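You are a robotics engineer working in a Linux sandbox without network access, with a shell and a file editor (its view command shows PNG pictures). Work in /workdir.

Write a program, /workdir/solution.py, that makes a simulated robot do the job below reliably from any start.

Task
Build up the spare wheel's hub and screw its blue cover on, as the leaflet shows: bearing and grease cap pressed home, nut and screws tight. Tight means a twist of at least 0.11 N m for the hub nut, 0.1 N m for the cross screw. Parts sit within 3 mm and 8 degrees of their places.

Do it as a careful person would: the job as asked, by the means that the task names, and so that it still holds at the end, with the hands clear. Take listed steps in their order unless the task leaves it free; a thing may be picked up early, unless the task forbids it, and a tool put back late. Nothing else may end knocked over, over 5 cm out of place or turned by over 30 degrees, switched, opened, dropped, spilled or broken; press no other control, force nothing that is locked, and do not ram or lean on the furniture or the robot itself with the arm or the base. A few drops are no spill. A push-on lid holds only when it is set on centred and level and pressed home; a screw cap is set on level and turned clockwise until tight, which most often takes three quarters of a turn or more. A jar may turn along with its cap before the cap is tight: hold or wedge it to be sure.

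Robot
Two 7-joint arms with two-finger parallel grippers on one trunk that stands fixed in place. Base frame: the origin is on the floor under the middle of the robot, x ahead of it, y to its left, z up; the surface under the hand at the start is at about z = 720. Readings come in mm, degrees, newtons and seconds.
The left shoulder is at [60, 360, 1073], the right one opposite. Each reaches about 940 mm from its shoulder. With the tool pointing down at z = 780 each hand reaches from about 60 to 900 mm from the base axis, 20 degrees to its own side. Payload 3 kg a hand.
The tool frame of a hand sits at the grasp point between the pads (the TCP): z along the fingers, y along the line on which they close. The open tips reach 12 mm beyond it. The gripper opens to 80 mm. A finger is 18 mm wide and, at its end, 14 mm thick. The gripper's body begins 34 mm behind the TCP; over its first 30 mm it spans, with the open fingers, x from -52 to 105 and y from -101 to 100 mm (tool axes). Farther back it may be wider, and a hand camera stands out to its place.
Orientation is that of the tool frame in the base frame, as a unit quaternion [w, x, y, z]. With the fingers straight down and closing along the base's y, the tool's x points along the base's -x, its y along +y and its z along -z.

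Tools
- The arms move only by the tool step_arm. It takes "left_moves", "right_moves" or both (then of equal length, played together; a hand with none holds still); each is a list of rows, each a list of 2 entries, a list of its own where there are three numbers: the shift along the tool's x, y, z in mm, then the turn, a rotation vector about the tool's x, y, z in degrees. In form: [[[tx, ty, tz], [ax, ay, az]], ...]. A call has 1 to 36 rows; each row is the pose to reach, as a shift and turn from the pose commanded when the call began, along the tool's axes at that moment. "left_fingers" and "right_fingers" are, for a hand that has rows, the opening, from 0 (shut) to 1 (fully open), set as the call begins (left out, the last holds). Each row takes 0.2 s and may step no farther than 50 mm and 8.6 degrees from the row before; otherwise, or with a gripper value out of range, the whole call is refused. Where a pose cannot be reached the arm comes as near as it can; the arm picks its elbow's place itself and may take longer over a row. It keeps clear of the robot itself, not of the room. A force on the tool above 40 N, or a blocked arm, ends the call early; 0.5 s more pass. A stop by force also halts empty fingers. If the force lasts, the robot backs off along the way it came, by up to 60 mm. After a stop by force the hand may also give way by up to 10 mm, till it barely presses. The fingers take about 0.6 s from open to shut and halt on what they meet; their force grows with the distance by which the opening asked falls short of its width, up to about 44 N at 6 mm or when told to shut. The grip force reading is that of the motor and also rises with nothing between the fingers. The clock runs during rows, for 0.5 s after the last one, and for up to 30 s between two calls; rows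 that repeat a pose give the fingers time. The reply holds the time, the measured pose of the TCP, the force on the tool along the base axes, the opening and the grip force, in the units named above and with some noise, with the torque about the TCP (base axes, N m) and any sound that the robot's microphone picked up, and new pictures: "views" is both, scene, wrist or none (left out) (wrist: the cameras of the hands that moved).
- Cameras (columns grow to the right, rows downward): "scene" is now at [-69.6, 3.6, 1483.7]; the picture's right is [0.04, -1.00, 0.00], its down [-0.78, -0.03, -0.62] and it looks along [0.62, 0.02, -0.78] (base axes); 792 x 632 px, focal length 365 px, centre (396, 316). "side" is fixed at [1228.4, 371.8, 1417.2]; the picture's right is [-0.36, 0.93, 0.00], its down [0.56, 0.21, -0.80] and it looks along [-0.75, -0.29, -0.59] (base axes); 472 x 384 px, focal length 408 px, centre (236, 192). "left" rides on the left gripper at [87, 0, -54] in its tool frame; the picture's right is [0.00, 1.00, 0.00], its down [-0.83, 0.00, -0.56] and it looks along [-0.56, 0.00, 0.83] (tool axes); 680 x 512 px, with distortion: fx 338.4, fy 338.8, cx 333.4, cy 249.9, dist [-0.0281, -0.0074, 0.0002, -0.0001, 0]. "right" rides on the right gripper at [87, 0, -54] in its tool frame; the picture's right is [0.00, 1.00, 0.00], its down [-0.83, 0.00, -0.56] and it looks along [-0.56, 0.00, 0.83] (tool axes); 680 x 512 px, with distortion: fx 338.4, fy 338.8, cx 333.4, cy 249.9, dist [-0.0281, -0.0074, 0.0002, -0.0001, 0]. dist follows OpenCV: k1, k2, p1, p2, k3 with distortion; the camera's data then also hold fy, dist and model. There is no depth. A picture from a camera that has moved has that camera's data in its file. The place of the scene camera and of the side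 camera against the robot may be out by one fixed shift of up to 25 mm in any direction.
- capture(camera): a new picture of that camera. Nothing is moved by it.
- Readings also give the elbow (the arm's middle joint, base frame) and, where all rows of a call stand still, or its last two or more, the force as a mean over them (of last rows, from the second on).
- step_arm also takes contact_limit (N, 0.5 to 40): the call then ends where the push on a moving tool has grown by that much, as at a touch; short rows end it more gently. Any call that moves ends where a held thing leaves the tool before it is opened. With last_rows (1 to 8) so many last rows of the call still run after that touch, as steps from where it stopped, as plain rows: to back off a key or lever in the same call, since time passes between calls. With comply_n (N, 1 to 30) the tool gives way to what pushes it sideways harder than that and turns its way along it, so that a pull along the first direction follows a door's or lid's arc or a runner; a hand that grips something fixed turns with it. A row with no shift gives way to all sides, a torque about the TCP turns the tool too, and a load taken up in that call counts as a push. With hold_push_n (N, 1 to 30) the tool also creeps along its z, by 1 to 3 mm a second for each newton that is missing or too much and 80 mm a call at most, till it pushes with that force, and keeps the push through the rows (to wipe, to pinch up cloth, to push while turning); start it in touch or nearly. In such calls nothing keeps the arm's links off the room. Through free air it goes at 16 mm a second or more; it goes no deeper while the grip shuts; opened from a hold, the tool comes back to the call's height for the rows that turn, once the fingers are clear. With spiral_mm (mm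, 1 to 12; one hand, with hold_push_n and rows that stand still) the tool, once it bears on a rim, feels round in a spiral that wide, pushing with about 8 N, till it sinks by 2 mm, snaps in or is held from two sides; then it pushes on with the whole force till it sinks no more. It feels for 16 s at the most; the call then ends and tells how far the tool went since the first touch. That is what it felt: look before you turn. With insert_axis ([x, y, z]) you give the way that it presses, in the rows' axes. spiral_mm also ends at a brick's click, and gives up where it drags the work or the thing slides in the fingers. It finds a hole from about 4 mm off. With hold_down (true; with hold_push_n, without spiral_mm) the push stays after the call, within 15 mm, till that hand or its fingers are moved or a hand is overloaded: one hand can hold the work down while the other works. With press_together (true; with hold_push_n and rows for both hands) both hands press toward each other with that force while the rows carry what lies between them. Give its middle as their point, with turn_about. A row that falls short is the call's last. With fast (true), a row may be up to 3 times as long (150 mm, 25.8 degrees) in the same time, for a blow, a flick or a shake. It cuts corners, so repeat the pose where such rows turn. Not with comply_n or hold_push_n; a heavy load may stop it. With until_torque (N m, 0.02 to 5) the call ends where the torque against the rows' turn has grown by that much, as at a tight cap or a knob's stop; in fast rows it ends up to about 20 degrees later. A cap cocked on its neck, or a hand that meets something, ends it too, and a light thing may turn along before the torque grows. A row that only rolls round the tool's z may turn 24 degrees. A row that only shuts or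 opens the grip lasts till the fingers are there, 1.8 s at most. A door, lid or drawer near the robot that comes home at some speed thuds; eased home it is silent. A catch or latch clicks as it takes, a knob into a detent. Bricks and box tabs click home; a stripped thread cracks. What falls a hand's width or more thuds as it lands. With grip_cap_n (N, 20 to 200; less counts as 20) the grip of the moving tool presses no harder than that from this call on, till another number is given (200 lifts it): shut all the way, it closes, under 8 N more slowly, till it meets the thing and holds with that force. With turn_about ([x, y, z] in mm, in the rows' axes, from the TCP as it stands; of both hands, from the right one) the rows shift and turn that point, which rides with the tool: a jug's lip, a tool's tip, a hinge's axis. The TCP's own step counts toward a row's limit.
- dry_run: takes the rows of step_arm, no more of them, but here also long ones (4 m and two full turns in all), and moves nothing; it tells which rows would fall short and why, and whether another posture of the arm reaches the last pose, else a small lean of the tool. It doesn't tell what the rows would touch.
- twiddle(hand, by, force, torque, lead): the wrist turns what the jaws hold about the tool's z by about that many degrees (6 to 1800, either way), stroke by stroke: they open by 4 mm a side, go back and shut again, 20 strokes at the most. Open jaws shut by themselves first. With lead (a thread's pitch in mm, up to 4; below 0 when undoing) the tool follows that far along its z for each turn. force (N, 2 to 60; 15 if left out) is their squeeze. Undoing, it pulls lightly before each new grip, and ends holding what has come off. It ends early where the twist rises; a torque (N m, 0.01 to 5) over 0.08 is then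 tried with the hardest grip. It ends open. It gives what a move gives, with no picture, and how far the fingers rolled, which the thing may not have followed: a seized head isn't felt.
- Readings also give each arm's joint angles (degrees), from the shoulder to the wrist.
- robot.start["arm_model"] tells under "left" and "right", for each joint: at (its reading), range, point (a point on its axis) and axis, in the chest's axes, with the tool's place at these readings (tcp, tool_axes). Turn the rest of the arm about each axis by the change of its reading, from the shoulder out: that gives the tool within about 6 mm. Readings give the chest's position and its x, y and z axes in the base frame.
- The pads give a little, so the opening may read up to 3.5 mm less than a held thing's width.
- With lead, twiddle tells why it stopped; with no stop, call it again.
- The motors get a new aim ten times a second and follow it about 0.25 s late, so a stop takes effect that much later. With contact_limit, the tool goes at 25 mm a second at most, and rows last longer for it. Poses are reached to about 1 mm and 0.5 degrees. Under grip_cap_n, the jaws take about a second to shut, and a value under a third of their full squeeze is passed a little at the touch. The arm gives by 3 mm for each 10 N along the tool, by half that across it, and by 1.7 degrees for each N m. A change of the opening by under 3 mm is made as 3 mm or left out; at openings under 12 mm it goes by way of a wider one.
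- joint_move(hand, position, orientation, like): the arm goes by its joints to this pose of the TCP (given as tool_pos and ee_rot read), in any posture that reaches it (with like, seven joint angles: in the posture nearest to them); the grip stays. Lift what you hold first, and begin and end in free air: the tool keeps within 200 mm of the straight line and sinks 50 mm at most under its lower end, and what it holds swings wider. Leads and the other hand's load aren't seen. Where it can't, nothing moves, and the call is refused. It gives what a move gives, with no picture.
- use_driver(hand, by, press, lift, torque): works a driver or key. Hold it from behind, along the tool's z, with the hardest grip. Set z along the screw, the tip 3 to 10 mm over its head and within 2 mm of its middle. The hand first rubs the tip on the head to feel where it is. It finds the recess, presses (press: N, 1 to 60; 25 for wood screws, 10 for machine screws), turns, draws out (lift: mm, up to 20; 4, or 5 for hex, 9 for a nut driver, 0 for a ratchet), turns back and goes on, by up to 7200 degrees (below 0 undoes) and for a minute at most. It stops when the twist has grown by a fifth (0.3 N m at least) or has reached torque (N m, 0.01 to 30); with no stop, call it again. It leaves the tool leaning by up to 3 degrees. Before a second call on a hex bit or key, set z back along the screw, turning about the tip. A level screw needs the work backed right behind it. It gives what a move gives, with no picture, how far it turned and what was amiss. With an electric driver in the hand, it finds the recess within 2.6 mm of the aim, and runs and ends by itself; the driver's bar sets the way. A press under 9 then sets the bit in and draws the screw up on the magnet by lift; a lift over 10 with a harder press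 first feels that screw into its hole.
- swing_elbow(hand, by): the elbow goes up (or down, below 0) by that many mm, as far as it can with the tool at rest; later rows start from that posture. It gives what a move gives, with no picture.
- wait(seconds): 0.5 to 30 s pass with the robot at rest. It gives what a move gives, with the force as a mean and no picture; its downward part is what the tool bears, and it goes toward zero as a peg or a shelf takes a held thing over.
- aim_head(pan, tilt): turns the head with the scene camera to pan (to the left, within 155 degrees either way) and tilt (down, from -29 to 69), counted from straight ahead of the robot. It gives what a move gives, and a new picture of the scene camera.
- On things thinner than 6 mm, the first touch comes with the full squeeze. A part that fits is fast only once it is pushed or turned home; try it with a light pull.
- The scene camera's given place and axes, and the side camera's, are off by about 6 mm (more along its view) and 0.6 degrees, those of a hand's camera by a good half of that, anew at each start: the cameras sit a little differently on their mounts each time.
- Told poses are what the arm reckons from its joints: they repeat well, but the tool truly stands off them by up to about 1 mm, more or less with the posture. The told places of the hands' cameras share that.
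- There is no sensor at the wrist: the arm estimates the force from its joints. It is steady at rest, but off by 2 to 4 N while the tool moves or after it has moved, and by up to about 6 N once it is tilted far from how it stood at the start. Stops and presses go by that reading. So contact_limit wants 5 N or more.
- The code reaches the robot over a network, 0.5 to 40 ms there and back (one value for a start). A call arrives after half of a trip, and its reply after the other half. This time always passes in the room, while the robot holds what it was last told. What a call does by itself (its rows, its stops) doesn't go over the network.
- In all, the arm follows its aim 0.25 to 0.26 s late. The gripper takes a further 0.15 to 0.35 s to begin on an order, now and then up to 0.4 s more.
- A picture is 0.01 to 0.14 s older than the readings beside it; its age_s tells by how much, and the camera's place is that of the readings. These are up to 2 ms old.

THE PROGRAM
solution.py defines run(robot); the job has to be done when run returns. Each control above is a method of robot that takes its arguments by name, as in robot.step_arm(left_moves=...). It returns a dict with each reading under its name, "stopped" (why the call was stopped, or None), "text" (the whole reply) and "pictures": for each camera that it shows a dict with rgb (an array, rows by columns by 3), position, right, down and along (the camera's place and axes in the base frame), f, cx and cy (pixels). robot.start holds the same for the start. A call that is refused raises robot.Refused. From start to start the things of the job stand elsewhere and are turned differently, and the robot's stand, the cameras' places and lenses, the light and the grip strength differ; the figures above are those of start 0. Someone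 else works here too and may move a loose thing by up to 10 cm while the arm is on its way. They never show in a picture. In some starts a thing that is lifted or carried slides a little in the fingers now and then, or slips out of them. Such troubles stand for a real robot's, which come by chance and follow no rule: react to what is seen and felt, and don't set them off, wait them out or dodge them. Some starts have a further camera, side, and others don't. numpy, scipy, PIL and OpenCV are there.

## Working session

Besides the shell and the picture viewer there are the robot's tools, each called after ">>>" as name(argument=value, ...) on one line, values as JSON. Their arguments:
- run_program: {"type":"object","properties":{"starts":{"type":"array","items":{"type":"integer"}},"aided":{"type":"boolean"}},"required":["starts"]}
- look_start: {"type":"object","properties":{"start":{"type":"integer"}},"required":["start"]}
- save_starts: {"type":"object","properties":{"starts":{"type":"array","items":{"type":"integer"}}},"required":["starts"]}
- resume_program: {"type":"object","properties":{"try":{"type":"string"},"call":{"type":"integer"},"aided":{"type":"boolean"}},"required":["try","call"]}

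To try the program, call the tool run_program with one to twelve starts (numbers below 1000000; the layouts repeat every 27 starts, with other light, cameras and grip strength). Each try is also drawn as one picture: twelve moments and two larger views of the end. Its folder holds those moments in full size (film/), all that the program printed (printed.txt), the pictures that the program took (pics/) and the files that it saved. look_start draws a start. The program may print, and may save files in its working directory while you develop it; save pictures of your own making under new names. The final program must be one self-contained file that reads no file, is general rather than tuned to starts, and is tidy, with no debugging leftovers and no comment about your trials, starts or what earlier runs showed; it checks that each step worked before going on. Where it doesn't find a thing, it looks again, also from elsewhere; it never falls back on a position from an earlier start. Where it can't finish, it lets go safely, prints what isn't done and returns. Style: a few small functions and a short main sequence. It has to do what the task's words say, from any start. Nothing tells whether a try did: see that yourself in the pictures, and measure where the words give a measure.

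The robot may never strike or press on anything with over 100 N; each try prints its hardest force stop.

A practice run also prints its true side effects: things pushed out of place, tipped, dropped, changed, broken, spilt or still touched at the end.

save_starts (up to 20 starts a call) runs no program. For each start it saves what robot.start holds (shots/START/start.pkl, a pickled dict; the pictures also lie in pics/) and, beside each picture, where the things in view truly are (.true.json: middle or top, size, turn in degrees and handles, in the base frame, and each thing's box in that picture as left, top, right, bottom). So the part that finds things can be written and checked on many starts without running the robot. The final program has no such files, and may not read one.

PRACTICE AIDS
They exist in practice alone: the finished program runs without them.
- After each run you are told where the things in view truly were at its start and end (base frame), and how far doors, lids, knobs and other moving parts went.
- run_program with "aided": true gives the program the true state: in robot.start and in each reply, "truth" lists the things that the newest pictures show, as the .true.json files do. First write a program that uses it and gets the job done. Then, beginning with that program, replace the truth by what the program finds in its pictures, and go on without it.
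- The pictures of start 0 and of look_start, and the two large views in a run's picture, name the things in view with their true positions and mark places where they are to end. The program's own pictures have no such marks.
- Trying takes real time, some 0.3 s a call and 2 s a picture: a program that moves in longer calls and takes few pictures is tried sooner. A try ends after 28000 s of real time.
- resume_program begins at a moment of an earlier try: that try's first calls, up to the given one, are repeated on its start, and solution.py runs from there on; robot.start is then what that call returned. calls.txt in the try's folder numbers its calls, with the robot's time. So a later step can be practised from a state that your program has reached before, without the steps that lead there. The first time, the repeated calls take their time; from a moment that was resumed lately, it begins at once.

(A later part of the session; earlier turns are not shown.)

```bash
cd /workdir; cat src/g_find.py src/h_grasp.py src/i_stock.py
```

```text
# ---------------------------------------------------------------- finding the parts

def ramp(value, low, high):
    return np.clip((value - low) / (high - low), 0, 1)


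def tints(rgb):
    """How red and how yellow a colour is."""
    r, g, b = np.moveaxis(rgb, -1, 0)
    return np.stack([(r - g) / (r + g + 3), (g - b) / (g + b + 3)], -1)


def wood_tint(site, views):
    board = site.at(0, 0, 0) + grid(np.arange(-70, 225, 6), np.arange(235, 455, 6), (BOARD,)) @ site.axes.T
    seen = [sample(view.picture['rgb'], view.project(board[view.shows(board) > .99])) for view in views]
    return np.median(tints(np.concatenate(seen).astype(float)), 0)


def backdrop(image, masks, size):
    """The mean of an image round each pixel, taken within the mask that the pixel belongs to."""
    def mean(values, box=(int(size) * 2 + 1,) * 2):
        return cv2.blur(cv2.blur(cv2.blur(values, box), box), box)
    return sum(mask * mean(image * mask) / (mean(mask) + 1e-4) for mask in masks)


def colour_map(rgb, colour, wood, masks, size):
    """From 0 to 1: how well each pixel matches a part's colour. masks: the board, and what is beside it."""
    red, yellow = np.moveaxis(tints(rgb) - wood, -1, 0).astype(np.float32)
    if colour == 'red':
        return ramp(red, .06, .2) * ramp(yellow, .08, 0)
    if colour == 'orange':
        return ramp(red, .1, .2) * ramp(yellow, .05, .15)
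    if colour == 'gold':
        return ramp(red, .17, .1) * ramp(yellow, .08, .22)
    if colour in ('dark', 'odd'):
        light = np.log(rgb[..., 0] + 6)
        light = light - backdrop(light, masks, size)
        return ramp(-light, .2, 1.) if colour == 'dark' else ramp(np.abs(light), .15, .8)
    warmth, light = np.clip(red + yellow, -.3, .03), np.log(rgb[..., 2] + 3)
    usual = backdrop(warmth, masks, size)
    grey = np.clip((usual - warmth) / np.maximum(usual + .24, .1), -.3, 1)
    light = light - backdrop(light, masks, size)
    if colour == 'black':
        return grey * (.6 + .4 * ramp(light, .1, -.4)) * ramp(light, .8, .4) + .2 * ramp(light, -.1, -.6)
    if colour == 'steel':
        return np.maximum(grey * ramp(light, -.5, 0), ramp(warmth, -.04, -.12) * ramp(light, .1, .6))
    return grey


def on_wheel(colour):
    """What tells a colour from the wheel, which is not of wood."""
    return {'black': 'dark', 'grey': 'odd', 'steel': 'odd'}.get(colour, colour)


def mark_board(site, view):
    """Marks the board in a picture, so that its edge does not pass for a part's."""
    rim = [(-300, 100), (-300, BOARD_SIDE - .8), (BOARD_END - .4, BOARD_SIDE - .8), (BOARD_END - .4, 100)]
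    px = view.project(np.concatenate([np.linspace(site.at(*rim[i - 1], BOARD), site.at(*rim[i], BOARD), 40)
                                      for i in range(4)]))
    view.board = np.zeros_like(view.free)
    cv2.fillPoly(view.board, [np.c_[px.real, px.imag].clip(-3000, 3000).round().astype(np.int32)], 1)


def colour_at(site, view, colour, points):
    def make():
        masks = [(mask * view.free).astype(np.float32) for mask in (view.board, 1 - view.board)]
        return colour_map(blurred(view.picture['rgb'].astype(np.float32), 1), colour, site.wood, masks, 25)
    return view.lookup(colour, make, view.project(points))


def worth(view, points):
    """How much a picture tells about points: it should be near, steep and out of the shade."""
    sight, px = view.eye - points, view.project(points)
    light = view.lookup('light', lambda: ramp(blurred(view.log[..., 1], 5), 2.4, 4.1), px).clip(0) ** 2
    return sample(view.free, px) * light * (200 / norm(sight)) ** 2 * (sight[..., 2] / norm(sight)) ** 3


def worth_near(view, place):
    return worth(view, place + grid((-7, 7), (-7, 7), (0,))).mean()


def match(site, views, kind, centres, axes, blur):
    """For rows of poses: how well the pictures show such a part there, by its edges and its colour."""
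    total = weight = 0
    colour = on_wheel(kind.colour) if site.ground(centres.mean(0)) > BOARD else kind.colour
    weights = np.array([worth_near(view, centres.mean(0)) for view in views]) + 1e-4
    for view, w in zip(views, weights / weights.max()):
        if view.board is None:
            mark_board(site, view)
        points, pieces = outline(kind, centres, axes, view.eye)
        px = view.project(points)
        pieces = view.project(points + pieces) - px
        lengths = np.abs(pieces)
        shown = (sample(view.free, px) * lengths).sum(1) / lengths.sum(1)
        edges = (view.agreement(px, pieces, blur) * lengths).sum(1) / lengths.sum(1)
        inside, beside = (colour_at(site, view, colour, p).mean(1) for p in surface(kind, centres, axes, view.eye))
        total += w * (2 * edges if kind is CAP else edges + (inside - beside) * shown ** 2)
        weight += w * shown
    return total / (weight + .1)


def resting(site, kind, places, axes):
    """Centres of parts that stand over these places on the board or the table."""
    points = skin(kind, axes)
    return np.c_[places[:, :2], (site.ground(places[:, None] + points) - points[..., 2]).max(1)]


def unsupported(site, kind, centres, axes):
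    """For rows of leaning poses: the gap to a second support, which is the other floor or the wall."""
    points = centres[:, None] + skin(kind, axes)
    heights, on_board = points[..., 2] - site.ground(points), site.ground(points) == BOARD
    gaps = np.maximum(np.where(on_board, heights, 9).min(1), np.where(on_board, 9, heights).min(1))
    return np.minimum(gaps, np.abs(WALL - site.local(points)[..., 1].max(1)))


def tilted(tilt, heading):
    t, h = np.radians(tilt), np.radians(heading)
    return np.stack([np.sin(t) * np.cos(h), np.sin(t) * np.sin(h), np.cos(t)], -1)


def search_pose(site, views, kind, place, tilts, rounds=5, level=None, headings=(0, 360)):
    """The best pose near a place with a tilt in this range, by a random search that narrows in."""
    random, count = np.random.default_rng(0), (120 if tilts[1] > tilts[0] else 50) * rounds
    first = count * (6 if kind is DRIVER else 1)
    places = place + random.uniform(-1, 1, (first, 3)) * (.3 * kind.radius + 2 + .2 * rounds)
    axes = tilted(random.uniform(*tilts, first), random.uniform(*headings, first))
    for spread, blur in ((2, 2.5), (1.2, 1.5), (.7, 1), (.4, 1), (0, 1))[:rounds]:
        centres = resting(site, kind, places, axes) if level is None else places * [1, 1, 0] + level * Z
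        scores = match(site, views, kind, centres, axes, blur)
        if tilts[1] > tilts[0] and level is None:
            scores -= .02 * np.minimum(unsupported(site, kind, centres, axes), 7)
        best = np.argsort(-scores)[:10].repeat(count // 25)
        part = Part(kind, centres[best[0]], axes[best[0]], scores[best[0]], level)
        places = centres[best] + random.normal(0, spread * .7, (len(best), 3))
        axes = unit(axes[best] + random.normal(0, spread / kind.extent, (len(best), 3)))
        axes = tilted(np.clip(angle(axes, Z), *tilts), angle_about(Z, X, axes))
    return part


def locate(site, views, kind, place, rounds=5):
    """The pose that best explains a part near a place. It may stand, lie or lean, which is less likely."""
    views = sorted(views, key=lambda view: -worth_near(view, place))[:3 if rounds > 2 else 2]
    ways = [((0, 0), 0), ((8, 20 if kind is CAP else 60), .04)]
    if kind is SCREW:
        ways = [((80, 80), 0), ((180, 180), .03), ((25, 135), .04)]
    elif kind in (BUSH, SPACER, NUT):
        ways.insert(1, ((90, 90), .05))
    found = [(search_pose(site, views, kind, place, tilts, rounds), doubt) for tilts, doubt in ways[:rounds]]
    return max(found, key=lambda pair: pair[0].score - pair[1])[0]


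def seated(site, views, kind, place):
    """The best match for a part that stands upright on a seat near this place."""
    views = sorted(views, key=lambda view: -worth_near(view, place))[:3]
    return search_pose(site, views, kind, place, (0, 0), level=place[2])


def refine(views, part, spread, reaches=(3, 2, 2)):
    """Fits a part's outline to the pictures' edges. spread: how far it may shift (x, y, z) and lean."""
    def posed(x):
        return part.centre + x[:3], unit(part.axis + np.radians(x[3:]) @ across(part.axis))

    def model(x, view):
        points, pieces = outline(part.kind, *(value[None] for value in posed(x)), view.eye)
        return points[0], unit(pieces[0])
    x, share = fit(views, model, np.zeros(5), [*spread, spread[3]], reaches)
    return Part(part.kind, *posed(x), part.score, part.level), share


def top_view(site, views, height):
    """Places on a grid of 1 mm over the board and the table, and their colours as all pictures show them."""
    targets = site.local(np.array([view.target for view in views]))
    xs, ys = (np.arange(low, high) for low, high in zip(np.maximum(targets.min(0)[:2] - 130, -240),
                                                        np.minimum(targets.max(0)[:2] + 130, (480, WALL - 2))))
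    places = site.at(0, 0, 0) + grid(xs, ys, (0,)).reshape(len(xs), len(ys), 3) @ site.axes.T
    places[..., 2] = site.ground(places) + height
    rgb = total = 0
    for view in views:
        weight = worth(view, places)[..., None] ** 2
        rgb, total = rgb + sample(view.picture['rgb'], view.project(places)) * weight, total + weight
    return places, (rgb / (total + 1e-9)).astype(np.float32), total[..., 0] > 1e-3


def spots(places, image, usable, size, count):
    """The middles of the clearest blobs of about this radius."""
    blobs = blurred(image * usable, size * .6)
    peaks = np.argwhere((blobs == cv2.dilate(blobs, np.ones((9, 9)))) & (blobs > .05) & usable)
    return [places[i, j] for i, j in sorted(peaks, key=lambda ij: -blobs[tuple(ij)])[:count]]


def candidates(site, views, kind, count, known):
    """Poses that parts of a kind may have, beside those that are known."""
    places, rgb, seen = top_view(site, views, {CAP: 39, DRIVER: 15}.get(kind, 5))
    ground = site.ground(places)
    usable = seen & (site.distance(places * [1, 1, 0] + Z * np.maximum(ground + 8, BOARD + 8)[..., None]) > 1.5)
    usable &= (ground <= BOARD) | (kind in site.dropped)
    for part in known + site.fittings:
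        usable &= part.distance(places) > 2
    size = max(.9 * kind.radius, 5)
    masks = [(usable & (ground == level)).astype(np.float32) for level in np.unique(ground[usable])]
    image, wheel = (colour_map(blurred(rgb, .7), colour, site.wood, masks, 2.5 * size)
                    for colour in (kind.colour, on_wheel(kind.colour)))
    image = np.where(ground > BOARD, wheel, image)
    found = spots(places, image, usable, size, 3 if kind.colour in ('red', 'orange', 'gold') else 20)
    if kind is DRIVER:
        return [lying_driver(site, views, place) for place in found]
    rough = sorted((locate(site, views, kind, place, 2) for place in found), key=lambda part: -part.score)
    return [locate(site, views, kind, part.centre) for part in rough[:count + 3] if part.score > .25]


def lying_driver(site, views, place):
    views = sorted(views, key=lambda view: -worth_near(view, place))[:3]
    return search_pose(site, views, DRIVER, place, (86.5, 87), level=site.ground(place) + 12.3)


def find_parts(site, views, wanted):
    """Adds to the list the parts that these pictures show, and returns them; wanted says how many of each kind."""
    parts, known = site.parts, len(site.parts)
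    views = [view.without([] if site.fitted else site.fittings) for view in views]
    for group in ([DRIVER], [CAP], [BEARING], [SEAL], [NUT], [WASHER], [SPACER, BUSH, SCREW]):
        views = [view.without(parts) for view in views]
        left = {kind: wanted[kind] for kind in group if wanted.get(kind)}
        found = [part for kind in left for part in candidates(site, views, kind, left[kind], parts)]
        for part in sorted(found, key=lambda part: -part.score):
            apart = all(other.distance(part.skin()).min() > -2.5 and other.distance(part.centre) > 1 for other in parts)
            in_vain = sum(norm(grasp.part.centre - part.centre) < 5 for grasp in site.failures)
            if part.score > (.7 if part.kind is DRIVER else .55) + .1 * in_vain and apart and left[part.kind]:
                parts.append(part)
                left[part.kind] -= 1
    return parts[known:]


# ---------------------------------------------------------------- planning a grasp

class Grasp:
    """A tool pose on a part that is this wide between the pads. offset, axis and up are in the tool's axes."""

    def __init__(self, part, p, R, width, square=True):
        self.part, self.p, self.R, self.width, self.square = part, p, R, width, square
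        self.opening, self.least = width + 10, .3 * width if square else 2.5
        self.offset, self.axis, self.up = (part.centre - p) @ R, part.axis @ R, Z @ R

    def before(self, distance):
        return self.p - unit(self.R[:, 2] - Z) * distance

    def load(self):
        return self.carried(np.zeros(3), np.eye(3)).skin()

    def carried(self, p, R):
        """The part with the tool at this pose."""
        return Part(self.part.kind, p + R @ self.offset, R @ self.axis)


def room(site, p, R, opening, parts):
    """For rows of tool poses: the hand's clearance from what is fixed, and from the loose parts."""
    hand = hand_points(p, R, opening)
    fixed = np.minimum(site.distance(hand), site.floor_distance(hand) + 2.2).min(-1)
    near = [part for part in parts if norm(part.centre - p).min() < 160]
    return fixed, np.min([part.distance(hand).min(-1) for part in near] + [fixed + 50], axis=0)


def toes(p, R, width):
    """For rows of tool poses: the corners of the fingertips, opened for parts of these widths."""
    corners = grid((-9, 9), (-14, -1e-3, 1e-3, 14), (TIP,))
    corners = corners + np.sign(corners * Y) * (width / 2 + 5)[:, None, None]
    return p[:, None] + corners @ R.swapaxes(1, 2)


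def over_wheel(site, part, p, R, width):
    """Raises tool poses on a part that lies on the wheel, to keep the hand off the tyre."""
    if site.ground(part.centre) <= BOARD or part.level:
        return p
    return p + np.clip(2.7 - site.distance(hand_points(p, R, width + 10)).min(1), 0, 6)[:, None] * Z


def square_poses(site, part, leans):
    """Tool poses with the pads along a part's round side, at these angles to its axis; their widths and costs."""
    kind = part.kind
    level = unit(np.cross(part.axis, Z)) if part.tilt > 5 else site.axes[:, 0]
    level = unit(level - part.axis * (level @ part.axis))
    around, lean, sideways = grid(np.arange(0, 360, 10), leans, (-5, -2.5, 0, 2.5, 5)).T
    y = turn(part.axis, around) @ level
    z = -part.axis * np.cos(np.radians(lean))[:, None] - np.cross(y, part.axis) * np.sin(np.radians(lean))[:, None]
    keep = (z[:, 2] < -.55) & (np.abs(y[:, 2]) < .3)
    R, sideways = np.stack([np.cross(y, z), y, z], -1)[keep], sideways[keep]
    _, a, b = kind.bodies[0]
    a, width = max(a, b - 22), np.full(len(R), 2. * kind.radius)
    line = part.centre + np.linspace(a, b, 21)[:, None] * part.axis
    p = line[10] - R[:, :, 0] * sideways[:, None] - R[:, :, 2] * (TIP - max((b - a) / 2, 4.5))
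    corners = toes(p, R, width)
    short = 1.2 - site.floor_distance(corners).min(1)
    if part.tilt < 30:
        short = np.maximum(short, -9 - ((corners - part.centre) @ part.axis).min(1) - kind.half)
    p = p - R[:, :, 2] * (np.maximum(short, 0) / -R[:, 2, 2])[:, None]
    p = over_wheel(site, part, p, R, width)
    hold = on_pads(line, p, R) * (b - a) / min(b - a, 8)
    return p, R, width, (sideways / 5) ** 2 + np.where(hold < .4, np.inf, 6 * (1 - np.minimum(hold, 1)) ** 2)


def pinch_poses(site, part):
    """Level pinches from any side with the fingertips down by the floor, which can move a part but not right it."""
    yaw, pitch, sideways = grid(np.arange(-180, 180, 10), np.r_[-50:31:5, 33.5], (-6, -3, 0, 3, 6)).T
    R, points = facing(yaw, pitch), part.skin()
    along = R[:, :, 1] @ (points - part.centre).T
    width, middle = np.ptp(along, axis=1), (along.max(1) + along.min(1)) / 2
    p = part.centre + R[:, :, 1] * middle[:, None] + np.cross(R[:, :, 1], Z) * sideways[:, None]
    p -= R[:, :, 2] * TIP + R[:, :, 0] * np.clip(pitch / 5, -6, 6)[:, None]
    corners = toes(p, R, width)
    p[:, 2] += np.maximum((site.ground(corners) + 1.2 - corners[..., 2]).max(1), -6)
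    p = over_wheel(site, part, p, R, width)
    hold, slant = on_pads(points, p, R), np.sin(2 * np.radians(angle(R[:, :, 1], part.axis)))
    return p, R, width, 4 * slant ** 2 + np.where(hold < .25, np.inf, 12 * (1 - np.minimum(hold, .8)) ** 2)


def on_pads(points, p, R):
    """For rows of tool poses: the share of the points that lie between the pads."""
    q = (points - p[:, None]) @ R
    return ((np.abs(q[..., 0]) < 7.5) & (q[..., 2] < TIP - 1) & (q[..., 2] > -7)).mean(1)


def grasps(arm, part, leans=None, among=None):
    """Grasps that are free and in reach, the best first: square ones at these leans, or else pinches."""
    site = arm.site
    others = [other for other in (among or site.parts) + site.fittings if other.distance(part.centre) > 0]
    p, R, width, cost = pinch_poses(site, part) if leans is None else square_poses(site, part, leans)
    cost += (angle(R[:, :, 2], -Z) / 30) ** 2 + (R[:, 2, 1] / .12) ** 2
    tried = sum((norm(p - failed.p) < 10) & (norm((R - failed.R).reshape(-1, 9)) < .6) for failed in site.failures)
    cost += np.where(tried < 2, 5. * tried, np.inf)
    body = p[:, None] + BODY @ R.swapaxes(1, 2)
    cost[(site.local(body)[..., 1].max(1) > WALL - 2.5) | (site.floor_distance(body).min(1) < 2)] = np.inf
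    order = np.argsort(cost)[:min(np.isfinite(cost).sum(), 700)]
    if not len(order):
        return
    p, R, width, cost = p[order], R[order], width[order], cost[order]
    for back in (0, 12, 30, 50):
        fixed, loose = room(site, p - unit(R[:, :, 2] - Z) * back, R, width + 10, others)
        cost += (np.maximum(7 - fixed, 0) / 3) ** 2 + (np.maximum(6 - loose, 0) / 3) ** 2
        cost[(fixed < 2.4) | (loose < .5)] = np.inf
    order = np.argsort(cost)[:np.isfinite(cost).sum()]
    for batch in range(0, min(len(order), 240), 40):
        for total, i in sorted((cost[i] + .6 * arm.effort(p[i], R[i]), i) for i in order[batch:batch + 40]):
            grasp = Grasp(part, p[i], R[i], width[i], leans is not None)
            if np.isfinite(total) and np.isfinite(arm.effort(grasp.before(50), R[i])):
                yield grasp


def any_grasp(arm, part, among=None):
    """A grasp that can at least move a part, or None."""
    return next(chain(grasps(arm, part, np.arange(-150, 151, 5), among), grasps(arm, part, None, among)), None)


def stuck_parts(arm):
    """The parts that no grasp reaches, even when all others that can be taken away are gone."""
    left, count = [part for part in arm.site.parts if part.kind is not DRIVER], None
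    fixed = [part for part in arm.site.parts if part.kind is DRIVER]
    while count != len(left):
        count = len(left)
        for part in list(left):
            if any_grasp(arm, part, left + fixed):
                left.remove(part)
    return left


# ---------------------------------------------------------------- keeping track of the parts

STATIONS = ((-50, 310, 0), (70, 310, 0), (170, 290, -60), (275, 285, -150), (270, 415, -110), (160, 425, -90),
            (50, 425, -90), (-60, 425, -70))          # where to look on the board, and the hand's yaw for it


def survey(arm, attempt=0):
    """Looks over the board and the table beside it and lists the parts that are still to be fitted."""
    site, views = arm.site, []
    arm.release(80)
    for x, y, yaw in STATIONS:
        target = site.at(x + (0, 35, -35)[attempt % 3], y, BOARD)
        yaws = yaw + (0, -35, 35)[attempt % 3] + np.array([0, -25, 25, -50, 50])
        view = arm.look_at(target, 175 + 40 * (attempt // 3), [facing(a, b) for b in (-28, -15, 0) for a in yaws])
        views += [view] if view else []
    site.wood = wood_tint(site, views)
    for x, y in POSTS if site.dropped else ():
        view = arm.look_at(site.at(.8 * x, .8 * y, DISC), 190, [facing(a, -28) for a in (-20, -70, 30)])
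        views += [view] if view else []
    seats = [(SCREW, site.at(x, y, BOARD + 11)) for x, y in STANDS] + [(WASHER, site.at(*PEG, BOARD + 11))]
    parts = [seated(site, views, kind, place) for kind, place in seats if site.unfitted[kind]]
    site.parts = [part for part in parts if part.score > .75]
    find_parts(site, views, site.missing())


def parts_of(arm, kind):
    """The known parts of a kind, the easiest first. Looks round if there is none, and rakes the dark gap."""
    site = arm.site
    for attempt in range(8):
        parts = [part for part in site.parts if part.kind is kind]
        if parts:
            return sorted(parts, key=lambda part: part.tilt / 50 - min(part.score, 1) - min(site.distance(part.centre) / 40, 1))
        if attempt == 2 and kind not in (CAP, DRIVER):
            rake_out(arm, kind)
        elif attempt < 7:
            survey(arm, site.surveys % 6)
            site.surveys += 1
    raise GiveUp(f'no {kind.name} was found')


def look_for(arm, wanted, place):
    """Looks from two sides for parts that have come to lie near a place, and adds them to the list."""
    site = arm.site
    place = np.r_[place[:2], site.ground(place) + 5]
    yaw = -110 if site.local(place)[0] > 200 else -70 if site.local(place)[1] > 380 else -10
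    views = [arm.look_at(place, 150, [facing(yaw + side + a, b) for b in (-28, -15, -40) for a in (0, 25, -25, 50, -50)])
             for side in (25, -25)]
    return find_parts(site, [view for view in views if view], wanted) if any(views) else []


def still_there(arm, part):
    """Checks a part from where the hand is. In doubt it is looked for anew, and then trusted more."""
    site, heading = arm.site, angle_about(Z, X, part.axis)
    view = arm.look().without([other for other in site.parts if other is not part])
    like = search_pose(site, [view], part.kind, part.centre, (part.tilt,) * 2, level=part.level,
                       headings=(heading - 8, heading + 8))
    sight = unit(part.centre - view.eye)
    shift = np.cross(sight, np.cross(like.centre - part.centre, sight)) * [1, 1, 0]
    rival = 0 if part.level or part.doubts or sight[2] > -.6 else locate(site, [view], part.kind, part.centre).score - .12
    part.check = (like.score, rival, shift)
    if like.score > max(.6 * min(part.score, 1.2) / (1 + part.doubts), rival) and norm(shift) < 2.5 + part.doubts:
        part.centre = part.centre + .4 * shift
        return True
    site.parts.remove(part)
    for found in look_for(arm, {part.kind: 1}, part.centre):
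        found.doubts = part.doubts + 1 if norm(found.centre - part.centre) < 10 else 0
    return False
```

```bash
cd /workdir; cat src/j_fetch.py src/k_hub.py src/l_cover.py src/m_screws.py
```

```text
# ---------------------------------------------------------------- picking parts up

def take(arm, grasp):
    """Picks a part up, after a last look at it."""
    site, part, kind = arm.site, grasp.part, grasp.part.kind
    site.failures.append(grasp)
    arm.go(grasp.before(50), grasp.R)
    site.failures.pop()
    if not still_there(arm, part):
        raise Retry(f'the {kind.name} lies elsewhere')
    grasp.p = part.centre - grasp.R @ grasp.offset
    near = grasp.before(min(part.centre[2] + part.depth(-Z) + TIP + 5 - grasp.p[2], 40))
    arm.move(near, grasp.R, opening=grasp.opening)
    arm.settle(near, grasp.R)
    site.parts.remove(part)
    site.failures.append(grasp)
    arm.lost = part
    if arm.feel(grasp.p, step=4, force=8) and norm(arm.p - grasp.p) > 2:
        raise Retry(f'a finger met something beside the {kind.name}')
    arm.settle(grasp.p, grasp.R)
    arm.grip(20 if kind.soft else 200)
    st(arm, '  grip %s sq %d pitch %d w %.1f' % (kind.name, grasp.square, angle_about(grasp.R[:, 1], grasp.R[:, 2], -Z), grasp.width))
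    if not (.7 * grasp.width if grasp.square and not kind.soft else grasp.least) < arm.opening < grasp.width + 2:
        raise Retry(f'the fingers missed the {kind.name}')
    arm.held = Grasp(part, arm.p, arm.R, grasp.width, grasp.square)
    arm.held.offset[1] *= not grasp.square
    arm.move(grasp.before(45), grasp.R, step=15)
    site.failures.pop()


def holds(arm, grasp, place, tilt=0., yaws=np.arange(-180, 180, 15), standing=False):
    """Tool poses that bring a part's middle to a place, or stand it there, the best first. tilt None: as it lay."""
    site = arm.site
    lean = angle_about(Y, -Z, grasp.up if tilt is None else grasp.axis)
    R = facing(np.array(yaws), np.sign(lean) * (abs(lean) - (tilt or 0)))
    p = place - R @ grasp.offset
    if standing:
        p[:, 2] = place[2] - (grasp.load() @ R[0, 2]).min()
    others = [part for part in site.parts if part is not grasp.part]
    fixed, loose = np.min([room(site, p + up * Z, R, grasp.opening, others) for up in (0, 30)], axis=0)
    free = np.flatnonzero((fixed > 2.4) & (loose > 3))
    costs = [arm.effort(p[i], R[i]) + arm.effort(p[i] + 30 * Z, R[i]) + (angle(R[i, :, 0], arm.R[:, 0]) / 90) ** 2
             + (max(10 - fixed[i], 0) / 5) ** 2 for i in free]
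    return [(p[i], R[i]) for cost, i in sorted(zip(costs, free)) if np.isfinite(cost)]


def hover(arm, pose, rise):
    p, R = pose
    arm.go(p + (rise + 20) * Z, R)
    arm.move(p + rise * Z, R)
    arm.settle(p + rise * Z, R, .3)


def sink(arm, height, slack, step):
    """Lowers the held part till it bears, feeling round for the opening if it lands more than slack too high."""
    for _ in range(2):
        arm.feel(arm.p * [1, 1, 0] + (height - 3) * Z, step)
        if arm.p[2] < height + slack:
            return
        st(arm, '  spiral %.1f' % (arm.p[2] - height))
        arm.hold(3, hold_push_n=6, spiral_mm=4, insert_axis=(-Z @ arm.R).tolist())
    if arm.p[2] > height + slack:
        raise Retry(f'the {arm.held.part.kind.name} did not go in')


def lower(arm, pose, rise, slack, step=2.):
    hover(arm, pose, rise)
    sink(arm, pose[0][2], slack, step)


def let_go(arm, rise=40.):
    arm.release(arm.held.opening)
    arm.lost = None
    arm.move(arm.p + rise * Z, step=15)


def free_places(site):
    """Places just over the board with room all round, the roomiest first."""
    places = site.at(0, 0, 0) + grid(np.arange(30, 200, 10), np.arange(270, 380, 10), (BOARD + 1.5,)) @ site.axes.T
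    near = np.min([site.distance(places)] + [part.distance(places) for part in site.parts], axis=0)
    return places[np.argsort(-np.minimum(near, 55) + .05 * norm(places - site.at(90, 330, BOARD)))[:12:3]]


def upright_spot(arm, grasp):
    """A tool pose that stands a grasped part on the board, or a screw in a stand; None if there is none."""
    site, screw = arm.site, grasp.part.kind is SCREW
    places = [site.at(x, y, BOARD + 2) for x, y in STANDS] if screw else free_places(site)
    places = [place for place in places if all(part.distance(place) > 9 for part in site.parts if part is not grasp.part)]
    tilts = () if not grasp.square else (0,) if screw else (0, 15, 30)
    return next((pose for tilt in tilts for place in places for pose in holds(arm, grasp, place, tilt, standing=True)), None)


def righting_grasp(arm, part):
    """A grasp by which a part can be stood upright in the open, or None."""
    for leans in (np.r_[-35:51:5], np.r_[-45:56:5] if part.kind is SCREW else np.r_[-60:76:5]):
        for grasp in islice(grasps(arm, part, leans), 0, 20, 4):
            if upright_spot(arm, grasp):
                return grasp


def lying_spot(arm, grasp):
    """A tool pose that lays a grasped part down as it lay, if it can be where it is easy to right."""
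    poses = [pose for place in free_places(arm.site) for pose in holds(arm, grasp, place, None, standing=True)]
    for p, R in poses[:24:2]:
        if righting_grasp(arm, grasp.carried(p - 1.5 * Z, R)):
            return p, R
    if not poses:
        raise GiveUp(f'there is no room to put the {grasp.part.kind.name} down')
    return poses[0]


def set_down(arm):
    """Puts the held part down in the open, upright if the hand can turn it so."""
    grasp, kind = arm.held, arm.held.part.kind
    pose = upright_spot(arm, grasp)
    into_stand = pose and kind is SCREW
    p, R = pose or lying_spot(arm, grasp)
    print('  set down', kind.name, bool(pose), arm.site.local(p).round())
    lower(arm, (p, R), *((12, 4, 1) if into_stand else (8, 20)))
    let_go(arm)
    centre = p + R @ grasp.offset - 2 * Z
    if into_stand:
        arm.site.parts.append(Part(kind, centre, level=BOARD + 11))
    else:
        look_for(arm, {kind: 1}, centre)


def shifting_grasp(arm, parts):
    """A grasp that improves how one of these parts lies, or moves another out of its way; None if there is none."""
    for plan in (righting_grasp, any_grasp):
        for grasp in filter(None, (plan(arm, part) for part in parts)):
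            return grasp
    stuck = stuck_parts(arm)
    for part in (part for part in parts if part not in stuck):
        neighbours = sorted(arm.site.parts, key=lambda other: other.distance(part.centre))
        return next(filter(None, (any_grasp(arm, other) for other in neighbours if other.kind is not DRIVER)), None)


def fetch(arm, kind, goal, leans=(0,), **options):
    """Takes a part, in several goes if it lies badly. Returns the tool pose that has it upright at the goal."""
    lay_driver_back(arm)
    for _ in range(8):
        parts = parts_of(arm, kind)
        direct = (grasp for part in parts if part.tilt < 5 for grasp in islice(grasps(arm, part, leans), 10))
        for grasp in direct:
            if holds(arm, grasp, goal, **options):
                take(arm, grasp)
                for pose in holds(arm, arm.held, goal, **options):
                    return pose
                raise Retry(f'the {kind.name} is not held well')
        grasp = shifting_grasp(arm, parts)
        if grasp:
            take(arm, grasp)
            set_down(arm)
        else:
            rake_out(arm, kind)
    raise Retry(f'the {kind.name} could not be brought upright')


# ---------------------------------------------------------------- building up the hub

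AXLE_TOP = DISC + 41
NUT_PITCH, NUT_FLATS = 1.5, 18.5
SEATS = {BEARING: DISC + 13, SPACER: DISC + 20, SEAL: DISC + 19, WASHER: DISC + 26.5, NUT: DISC + 42, CAP: DISC + 26}


def onto_axle(arm, kind, **options):
    pose = fetch(arm, kind, arm.site.at(0, 0, SEATS[kind]), **options)
    lower(arm, pose, AXLE_TOP + kind.half + 3 - SEATS[kind], 2.5 if kind is NUT else 6)


def slide_on(arm, kind):
    onto_axle(arm, kind)
    let_go(arm)
    arm.site.unfitted[kind] -= 1


def press_on(arm, kind, opening):
    """Puts a part on the axle and presses it with both fingertips, harder and harder, till it snaps home."""
    if arm.site.unfitted[kind]:
        arm.snapped = False
        slide_on(arm, kind)
    top = arm.site.at(0, 0, SEATS[kind] + kind.half + TIP)
    arm.move(top + 6 * Z, opening=opening)
    arm.feel(top - 6 * Z, step=1)
    st(arm, 'touch')
    for force in (20, 30):
        if not arm.snapped:
            arm.hold(12, hold_push_n=force)
            st(arm, 'press %d' % force)
    if not arm.snapped:
        arm.move(arm.p - 18 * Z, step=2.5)
        st(arm, 'press hard')
    arm.move(top + 40 * Z, step=15)
    if not arm.snapped:
        raise Retry(f'the {kind.name} did not snap home')


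def wound_back(arm, p):
    """Hand yaws at a place that leave the wrist room for a long clockwise stroke."""
    yaws = np.arange(-180, 180, 15)
    wrists = [arm.postures(p, facing(yaw))[0][:1, 6] for yaw in yaws]
    return [yaw for yaw, wrist in zip(yaws, wrists) if len(wrist) and 65 < wrist[0] < 100]


def take_anew(arm, place, opening, squeeze):
    """Lets go, winds the wrist back by whole sides of a hexagon and grips again at a place."""
    arm.release(opening)
    arm.spin(-60 * max((108 - arm.q[6]) // 60, 0))
    arm.move(place, facing(angle_about(Z, Y, arm.R[:, 1])))
    arm.grip(squeeze)


def screw_nut(arm):
    """Runs the nut down. It is tight when it stands still and its corners force the jaws apart."""
    site = arm.site
    onto_axle(arm, NUT, yaws=wound_back(arm, site.at(0, 0, AXLE_TOP + 10)))
    st(arm, 'nut touch')
    start, turned = site.at(0, 0, arm.p[2]), arm.spin(240, hold_push_n=3)
    while turned < 3300:
        take_anew(arm, start - min(turned, 1900) / 360 * NUT_PITCH * Z, 32, 20)
        op = arm.opening
        if arm.opening < NUT_FLATS - 3:
            raise Retry('the hub nut has not stayed on the axle')
        turned += arm.spin(240 if turned < 1850 else 85)
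        st(arm, 'stroke %d op %.1f q7 %d' % (turned, op, arm.q[6]))
        if turned > 1900 and arm.opening > NUT_FLATS + 1:
            arm.release(32)
            arm.move(start + 40 * Z)
            arm.lost, site.unfitted[NUT] = None, 0
            return
    raise GiveUp('the hub nut does not get tight')


def seat_bush(arm, post):
    lower(arm, fetch(arm, BUSH, arm.site.at(*post, DISC + 38), leans=(-20, -10, 0, 10, 20)), 8, 6, step=1)
    st(arm, 'bush')
    let_go(arm)
    b = seated(arm.site, [arm.look()], BUSH, arm.site.at(*post, DISC + 38)); print('  seated %.2f' % b.score, arm.site.local(b.centre)[:2] - post)
    arm.site.unfitted[BUSH] -= 1


# ---------------------------------------------------------------- the cover

COVER_REST = BOARD + 25.3                        # the top of the cover's flange as it lies
KNOB = 29.7                                      # the top of its knob above that
SLOT_EDGES = ((35.5, 16.1), (44.3, 15.5), (55.6, 14.3), (64.3, 13.1))


def cover_rim(centre, view=None):
    return circle(centre - 1.65 * Z, 131.9, 90)


def cover_marks(x, view=None):
    """The holes, slots and knob. x: the middle of the flange's top, and the way that the slots point."""
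    centre, R = x[:3], turn(Z, x[3])
    holes = [circle(centre + R @ [*post, -1.2], 3.4, 12) for post in POSTS]
    slots = [segment(centre + R @ [far, -15, z], centre + R @ [far, 15, z], 8) for far, z in SLOT_EDGES]
    return joined(holes + slots + [circle(centre + (KNOB - 1.2) * Z, 21.2, 24)])


def find_cover(arm, centre, yaws):
    """Looks at the cover from three sides. Returns the middle of its flange and its yaw."""
    for attempt in range(3):
        views = []
        for distance, yaw, pitch in zip((290, 200, 200), yaws, (-30, -15, -10)):
            choices = [facing(yaw + 20 * attempt + change, tip) for tip in (pitch, 0) for change in (0, 25, -25)]
            view = arm.look_at(centre, distance + 30 * attempt, choices)
            if view and not views:
                shifts = grid(*[np.arange(-130, 131, 2)] * 2, (0,))
                centre = centre + best_shift(view.blueness(), cover_rim(centre), shifts, 1.5)[0]
            views += [view] if view else []
        if len(views) > 1:
            centre = fit([view.blueness() for view in views], cover_rim, centre, (3, 3, .5), (8, 5, 3))[0]
            yaw = max(np.arange(-180, 180.), key=lambda a: sum(
                best_shift(view, cover_marks(np.r_[centre, a]), np.zeros((1, 3)), 1.5)[1] for view in views))
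            x, share = fit(views, cover_marks, np.r_[centre, yaw], (2, 2, 2, 2), (4, 3, 2, 2))
            print('  cover', x, share)
            if share > .42:
                return x[:3], x[3]
    raise GiveUp('the cover was not found')


def carry_cover(arm, centre, yaw):
    """Takes the cover by its knob and lowers it onto the bushes."""
    start, end = centre + (KNOB + 2) * Z, arm.site.at(0, 0, FLANGE + KNOB + 2)
    change = (arm.site.yaw - yaw + 180) % 360 - 180
    hand = min(np.arange(-60, 121, 15), key=lambda a: arm.effort(start, facing(a)) + arm.effort(end, facing(a + change)))
    arm.go(start + 35 * Z, facing(hand))
    arm.move(start + 16 * Z, opening=70)
    arm.settle(start + 16 * Z, facing(hand))
    if arm.feel(start, step=4, force=8) and arm.p[2] > start[2] + 2:
        raise Retry('a finger met the cover')
    arm.settle(start, facing(hand), .3)
    arm.grip()
    if not 40 < arm.opening < 49:
        raise Retry('the fingers missed the knob')
    offset = (arm.p - start) * [1, 1, 0] - arm.R[:, 1] * ((arm.p - start) @ arm.R[:, 1])
    end, R = end + turn(Z, change) @ offset, turn(Z, change) @ arm.R
    arm.held = Grasp(Part(COVER, centre), arm.p, arm.R, 50)
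    rise = 5 if norm(end - start) < 10 else 35
    arm.move(np.r_[start[:2], end[2] + rise], step=15)
    arm.move(end + rise * Z, R, step=25)
    arm.move(end + 3 * Z, R, step=10)
    arm.settle(end + 3 * Z, R, .5, lever=100)
    print('  cover over', arm.p - end, Rot.from_matrix(arm.R @ R.T).as_rotvec(degrees=True))
    arm.feel(arm.p - 10 * Z, step=1.5, force=8)
    print('  cover down', arm.p - end, Rot.from_matrix(arm.R @ R.T).as_rotvec(degrees=True))
    let_go(arm)


def fit_cover(arm):
    site, other = arm.site, arm.other
    lay_driver_back(other)
    park(other)
    centre, yaw = find_cover(arm, site.at(15, -365, COVER_REST), (0, 60, -30))
    for allowed in (1., 1.1, 1.3, 1.6, 2.):
        carry_cover(arm, centre, yaw)
        centre, yaw = find_cover(arm, site.at(0, 0, FLANGE), (0, 70, 140))
        holes = [centre + turn(Z, yaw) @ [*post, 0] - site.at(*post, FLANGE) for post in POSTS]
        if norm(np.array(holes)[:, :2]).max() < allowed:
            for hand in (arm, other):
                hand.site.fitted = [Part(COVER, hand.site.at(0, 0, FLANGE))]
            return park(arm)
    raise GiveUp('the cover does not line up with the posts')


def park(arm):
    arm.go(arm.site.at(-40, 345 if arm.side == 'left' else -480, 1080), facing())


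# ---------------------------------------------------------------- the screws

def find_round(view, place, radius):
    """The middle of a hole or a screw's head, which are not blue, near a place on the cover, and how well it fits."""
    def rim(x, view=None):
        return circle(x, radius, 24)
    place = place + best_shift(view.blueness(), rim(place), grid(*[np.arange(-7, 7, .5)] * 2, (0,)), 1)[0]
    return fit([view.blueness()], rim, place, (1, 1, .01), (2, 2))


def insert_screw(arm, post):
    """Puts a screw through the cover, and draws the hole over the post with it."""
    site = arm.site
    seat = site.at(*post, FLANGE - 1.5)
    p, R = fetch(arm, SCREW, seat)
    arm.go(p + 36 * Z, R)
    hole, share = find_round(arm.look(), seat, 3.4)
    off = (hole - seat) * [1, 1, 0] * (share > .35)
    print('  hole', off, share)
    hover(arm, (p + .8 * off, R), 16)
    if norm(off) > 1.4 and arm.feel(arm.p - 7 * Z, step=1) and arm.p[2] < p[2] + 12:
        st(arm, '  drift %.1f' % (arm.p[2] - p[2]))
        arm.settle(np.r_[p[:2], arm.p[2] + .5], R)
    sink(arm, p[2], 4, 1.5)
    st(arm, 'screw in %.1f' % (arm.p[2] - p[2]))
    let_go(arm)
    site.unfitted[SCREW] -= 1
    site.turned[post] = 0


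def run_down(arm, post):
    """Turns a screw with the fingers till its head bears. They come down on it square to the dome."""
    site = arm.site
    if post not in site.turned:
        insert_screw(arm, post)
    place, outward = site.at(*post, FLANGE + TIP + 2.5), angle_about(Z, X, np.r_[post, 0])
    R = min((facing(outward), facing(outward + 180)), key=lambda R: arm.effort(place, R))
    arm.go(place + 35 * Z, R)
    arm.move(place + 12 * Z, R, opening=21)
    arm.settle(place + 12 * Z, R)
    arm.feel(place, step=3, force=8)
    arm.grip()
    while 7 < arm.opening < 12:
        site.turned[post] += arm.spin(300)
        st(arm, 'stroke %d' % site.turned[post])
        if site.turned[post] > 2000:
            arm.release(14)
            return arm.move(place + 40 * Z)
        take_anew(arm, place - min(site.turned[post] / 1000, 1) * Z, 14, 200)
    del site.turned[post]
    site.unfitted[SCREW] += 1
    arm.lost = Part(SCREW, place)
    raise Retry('the screw has not stayed in its hole')
```

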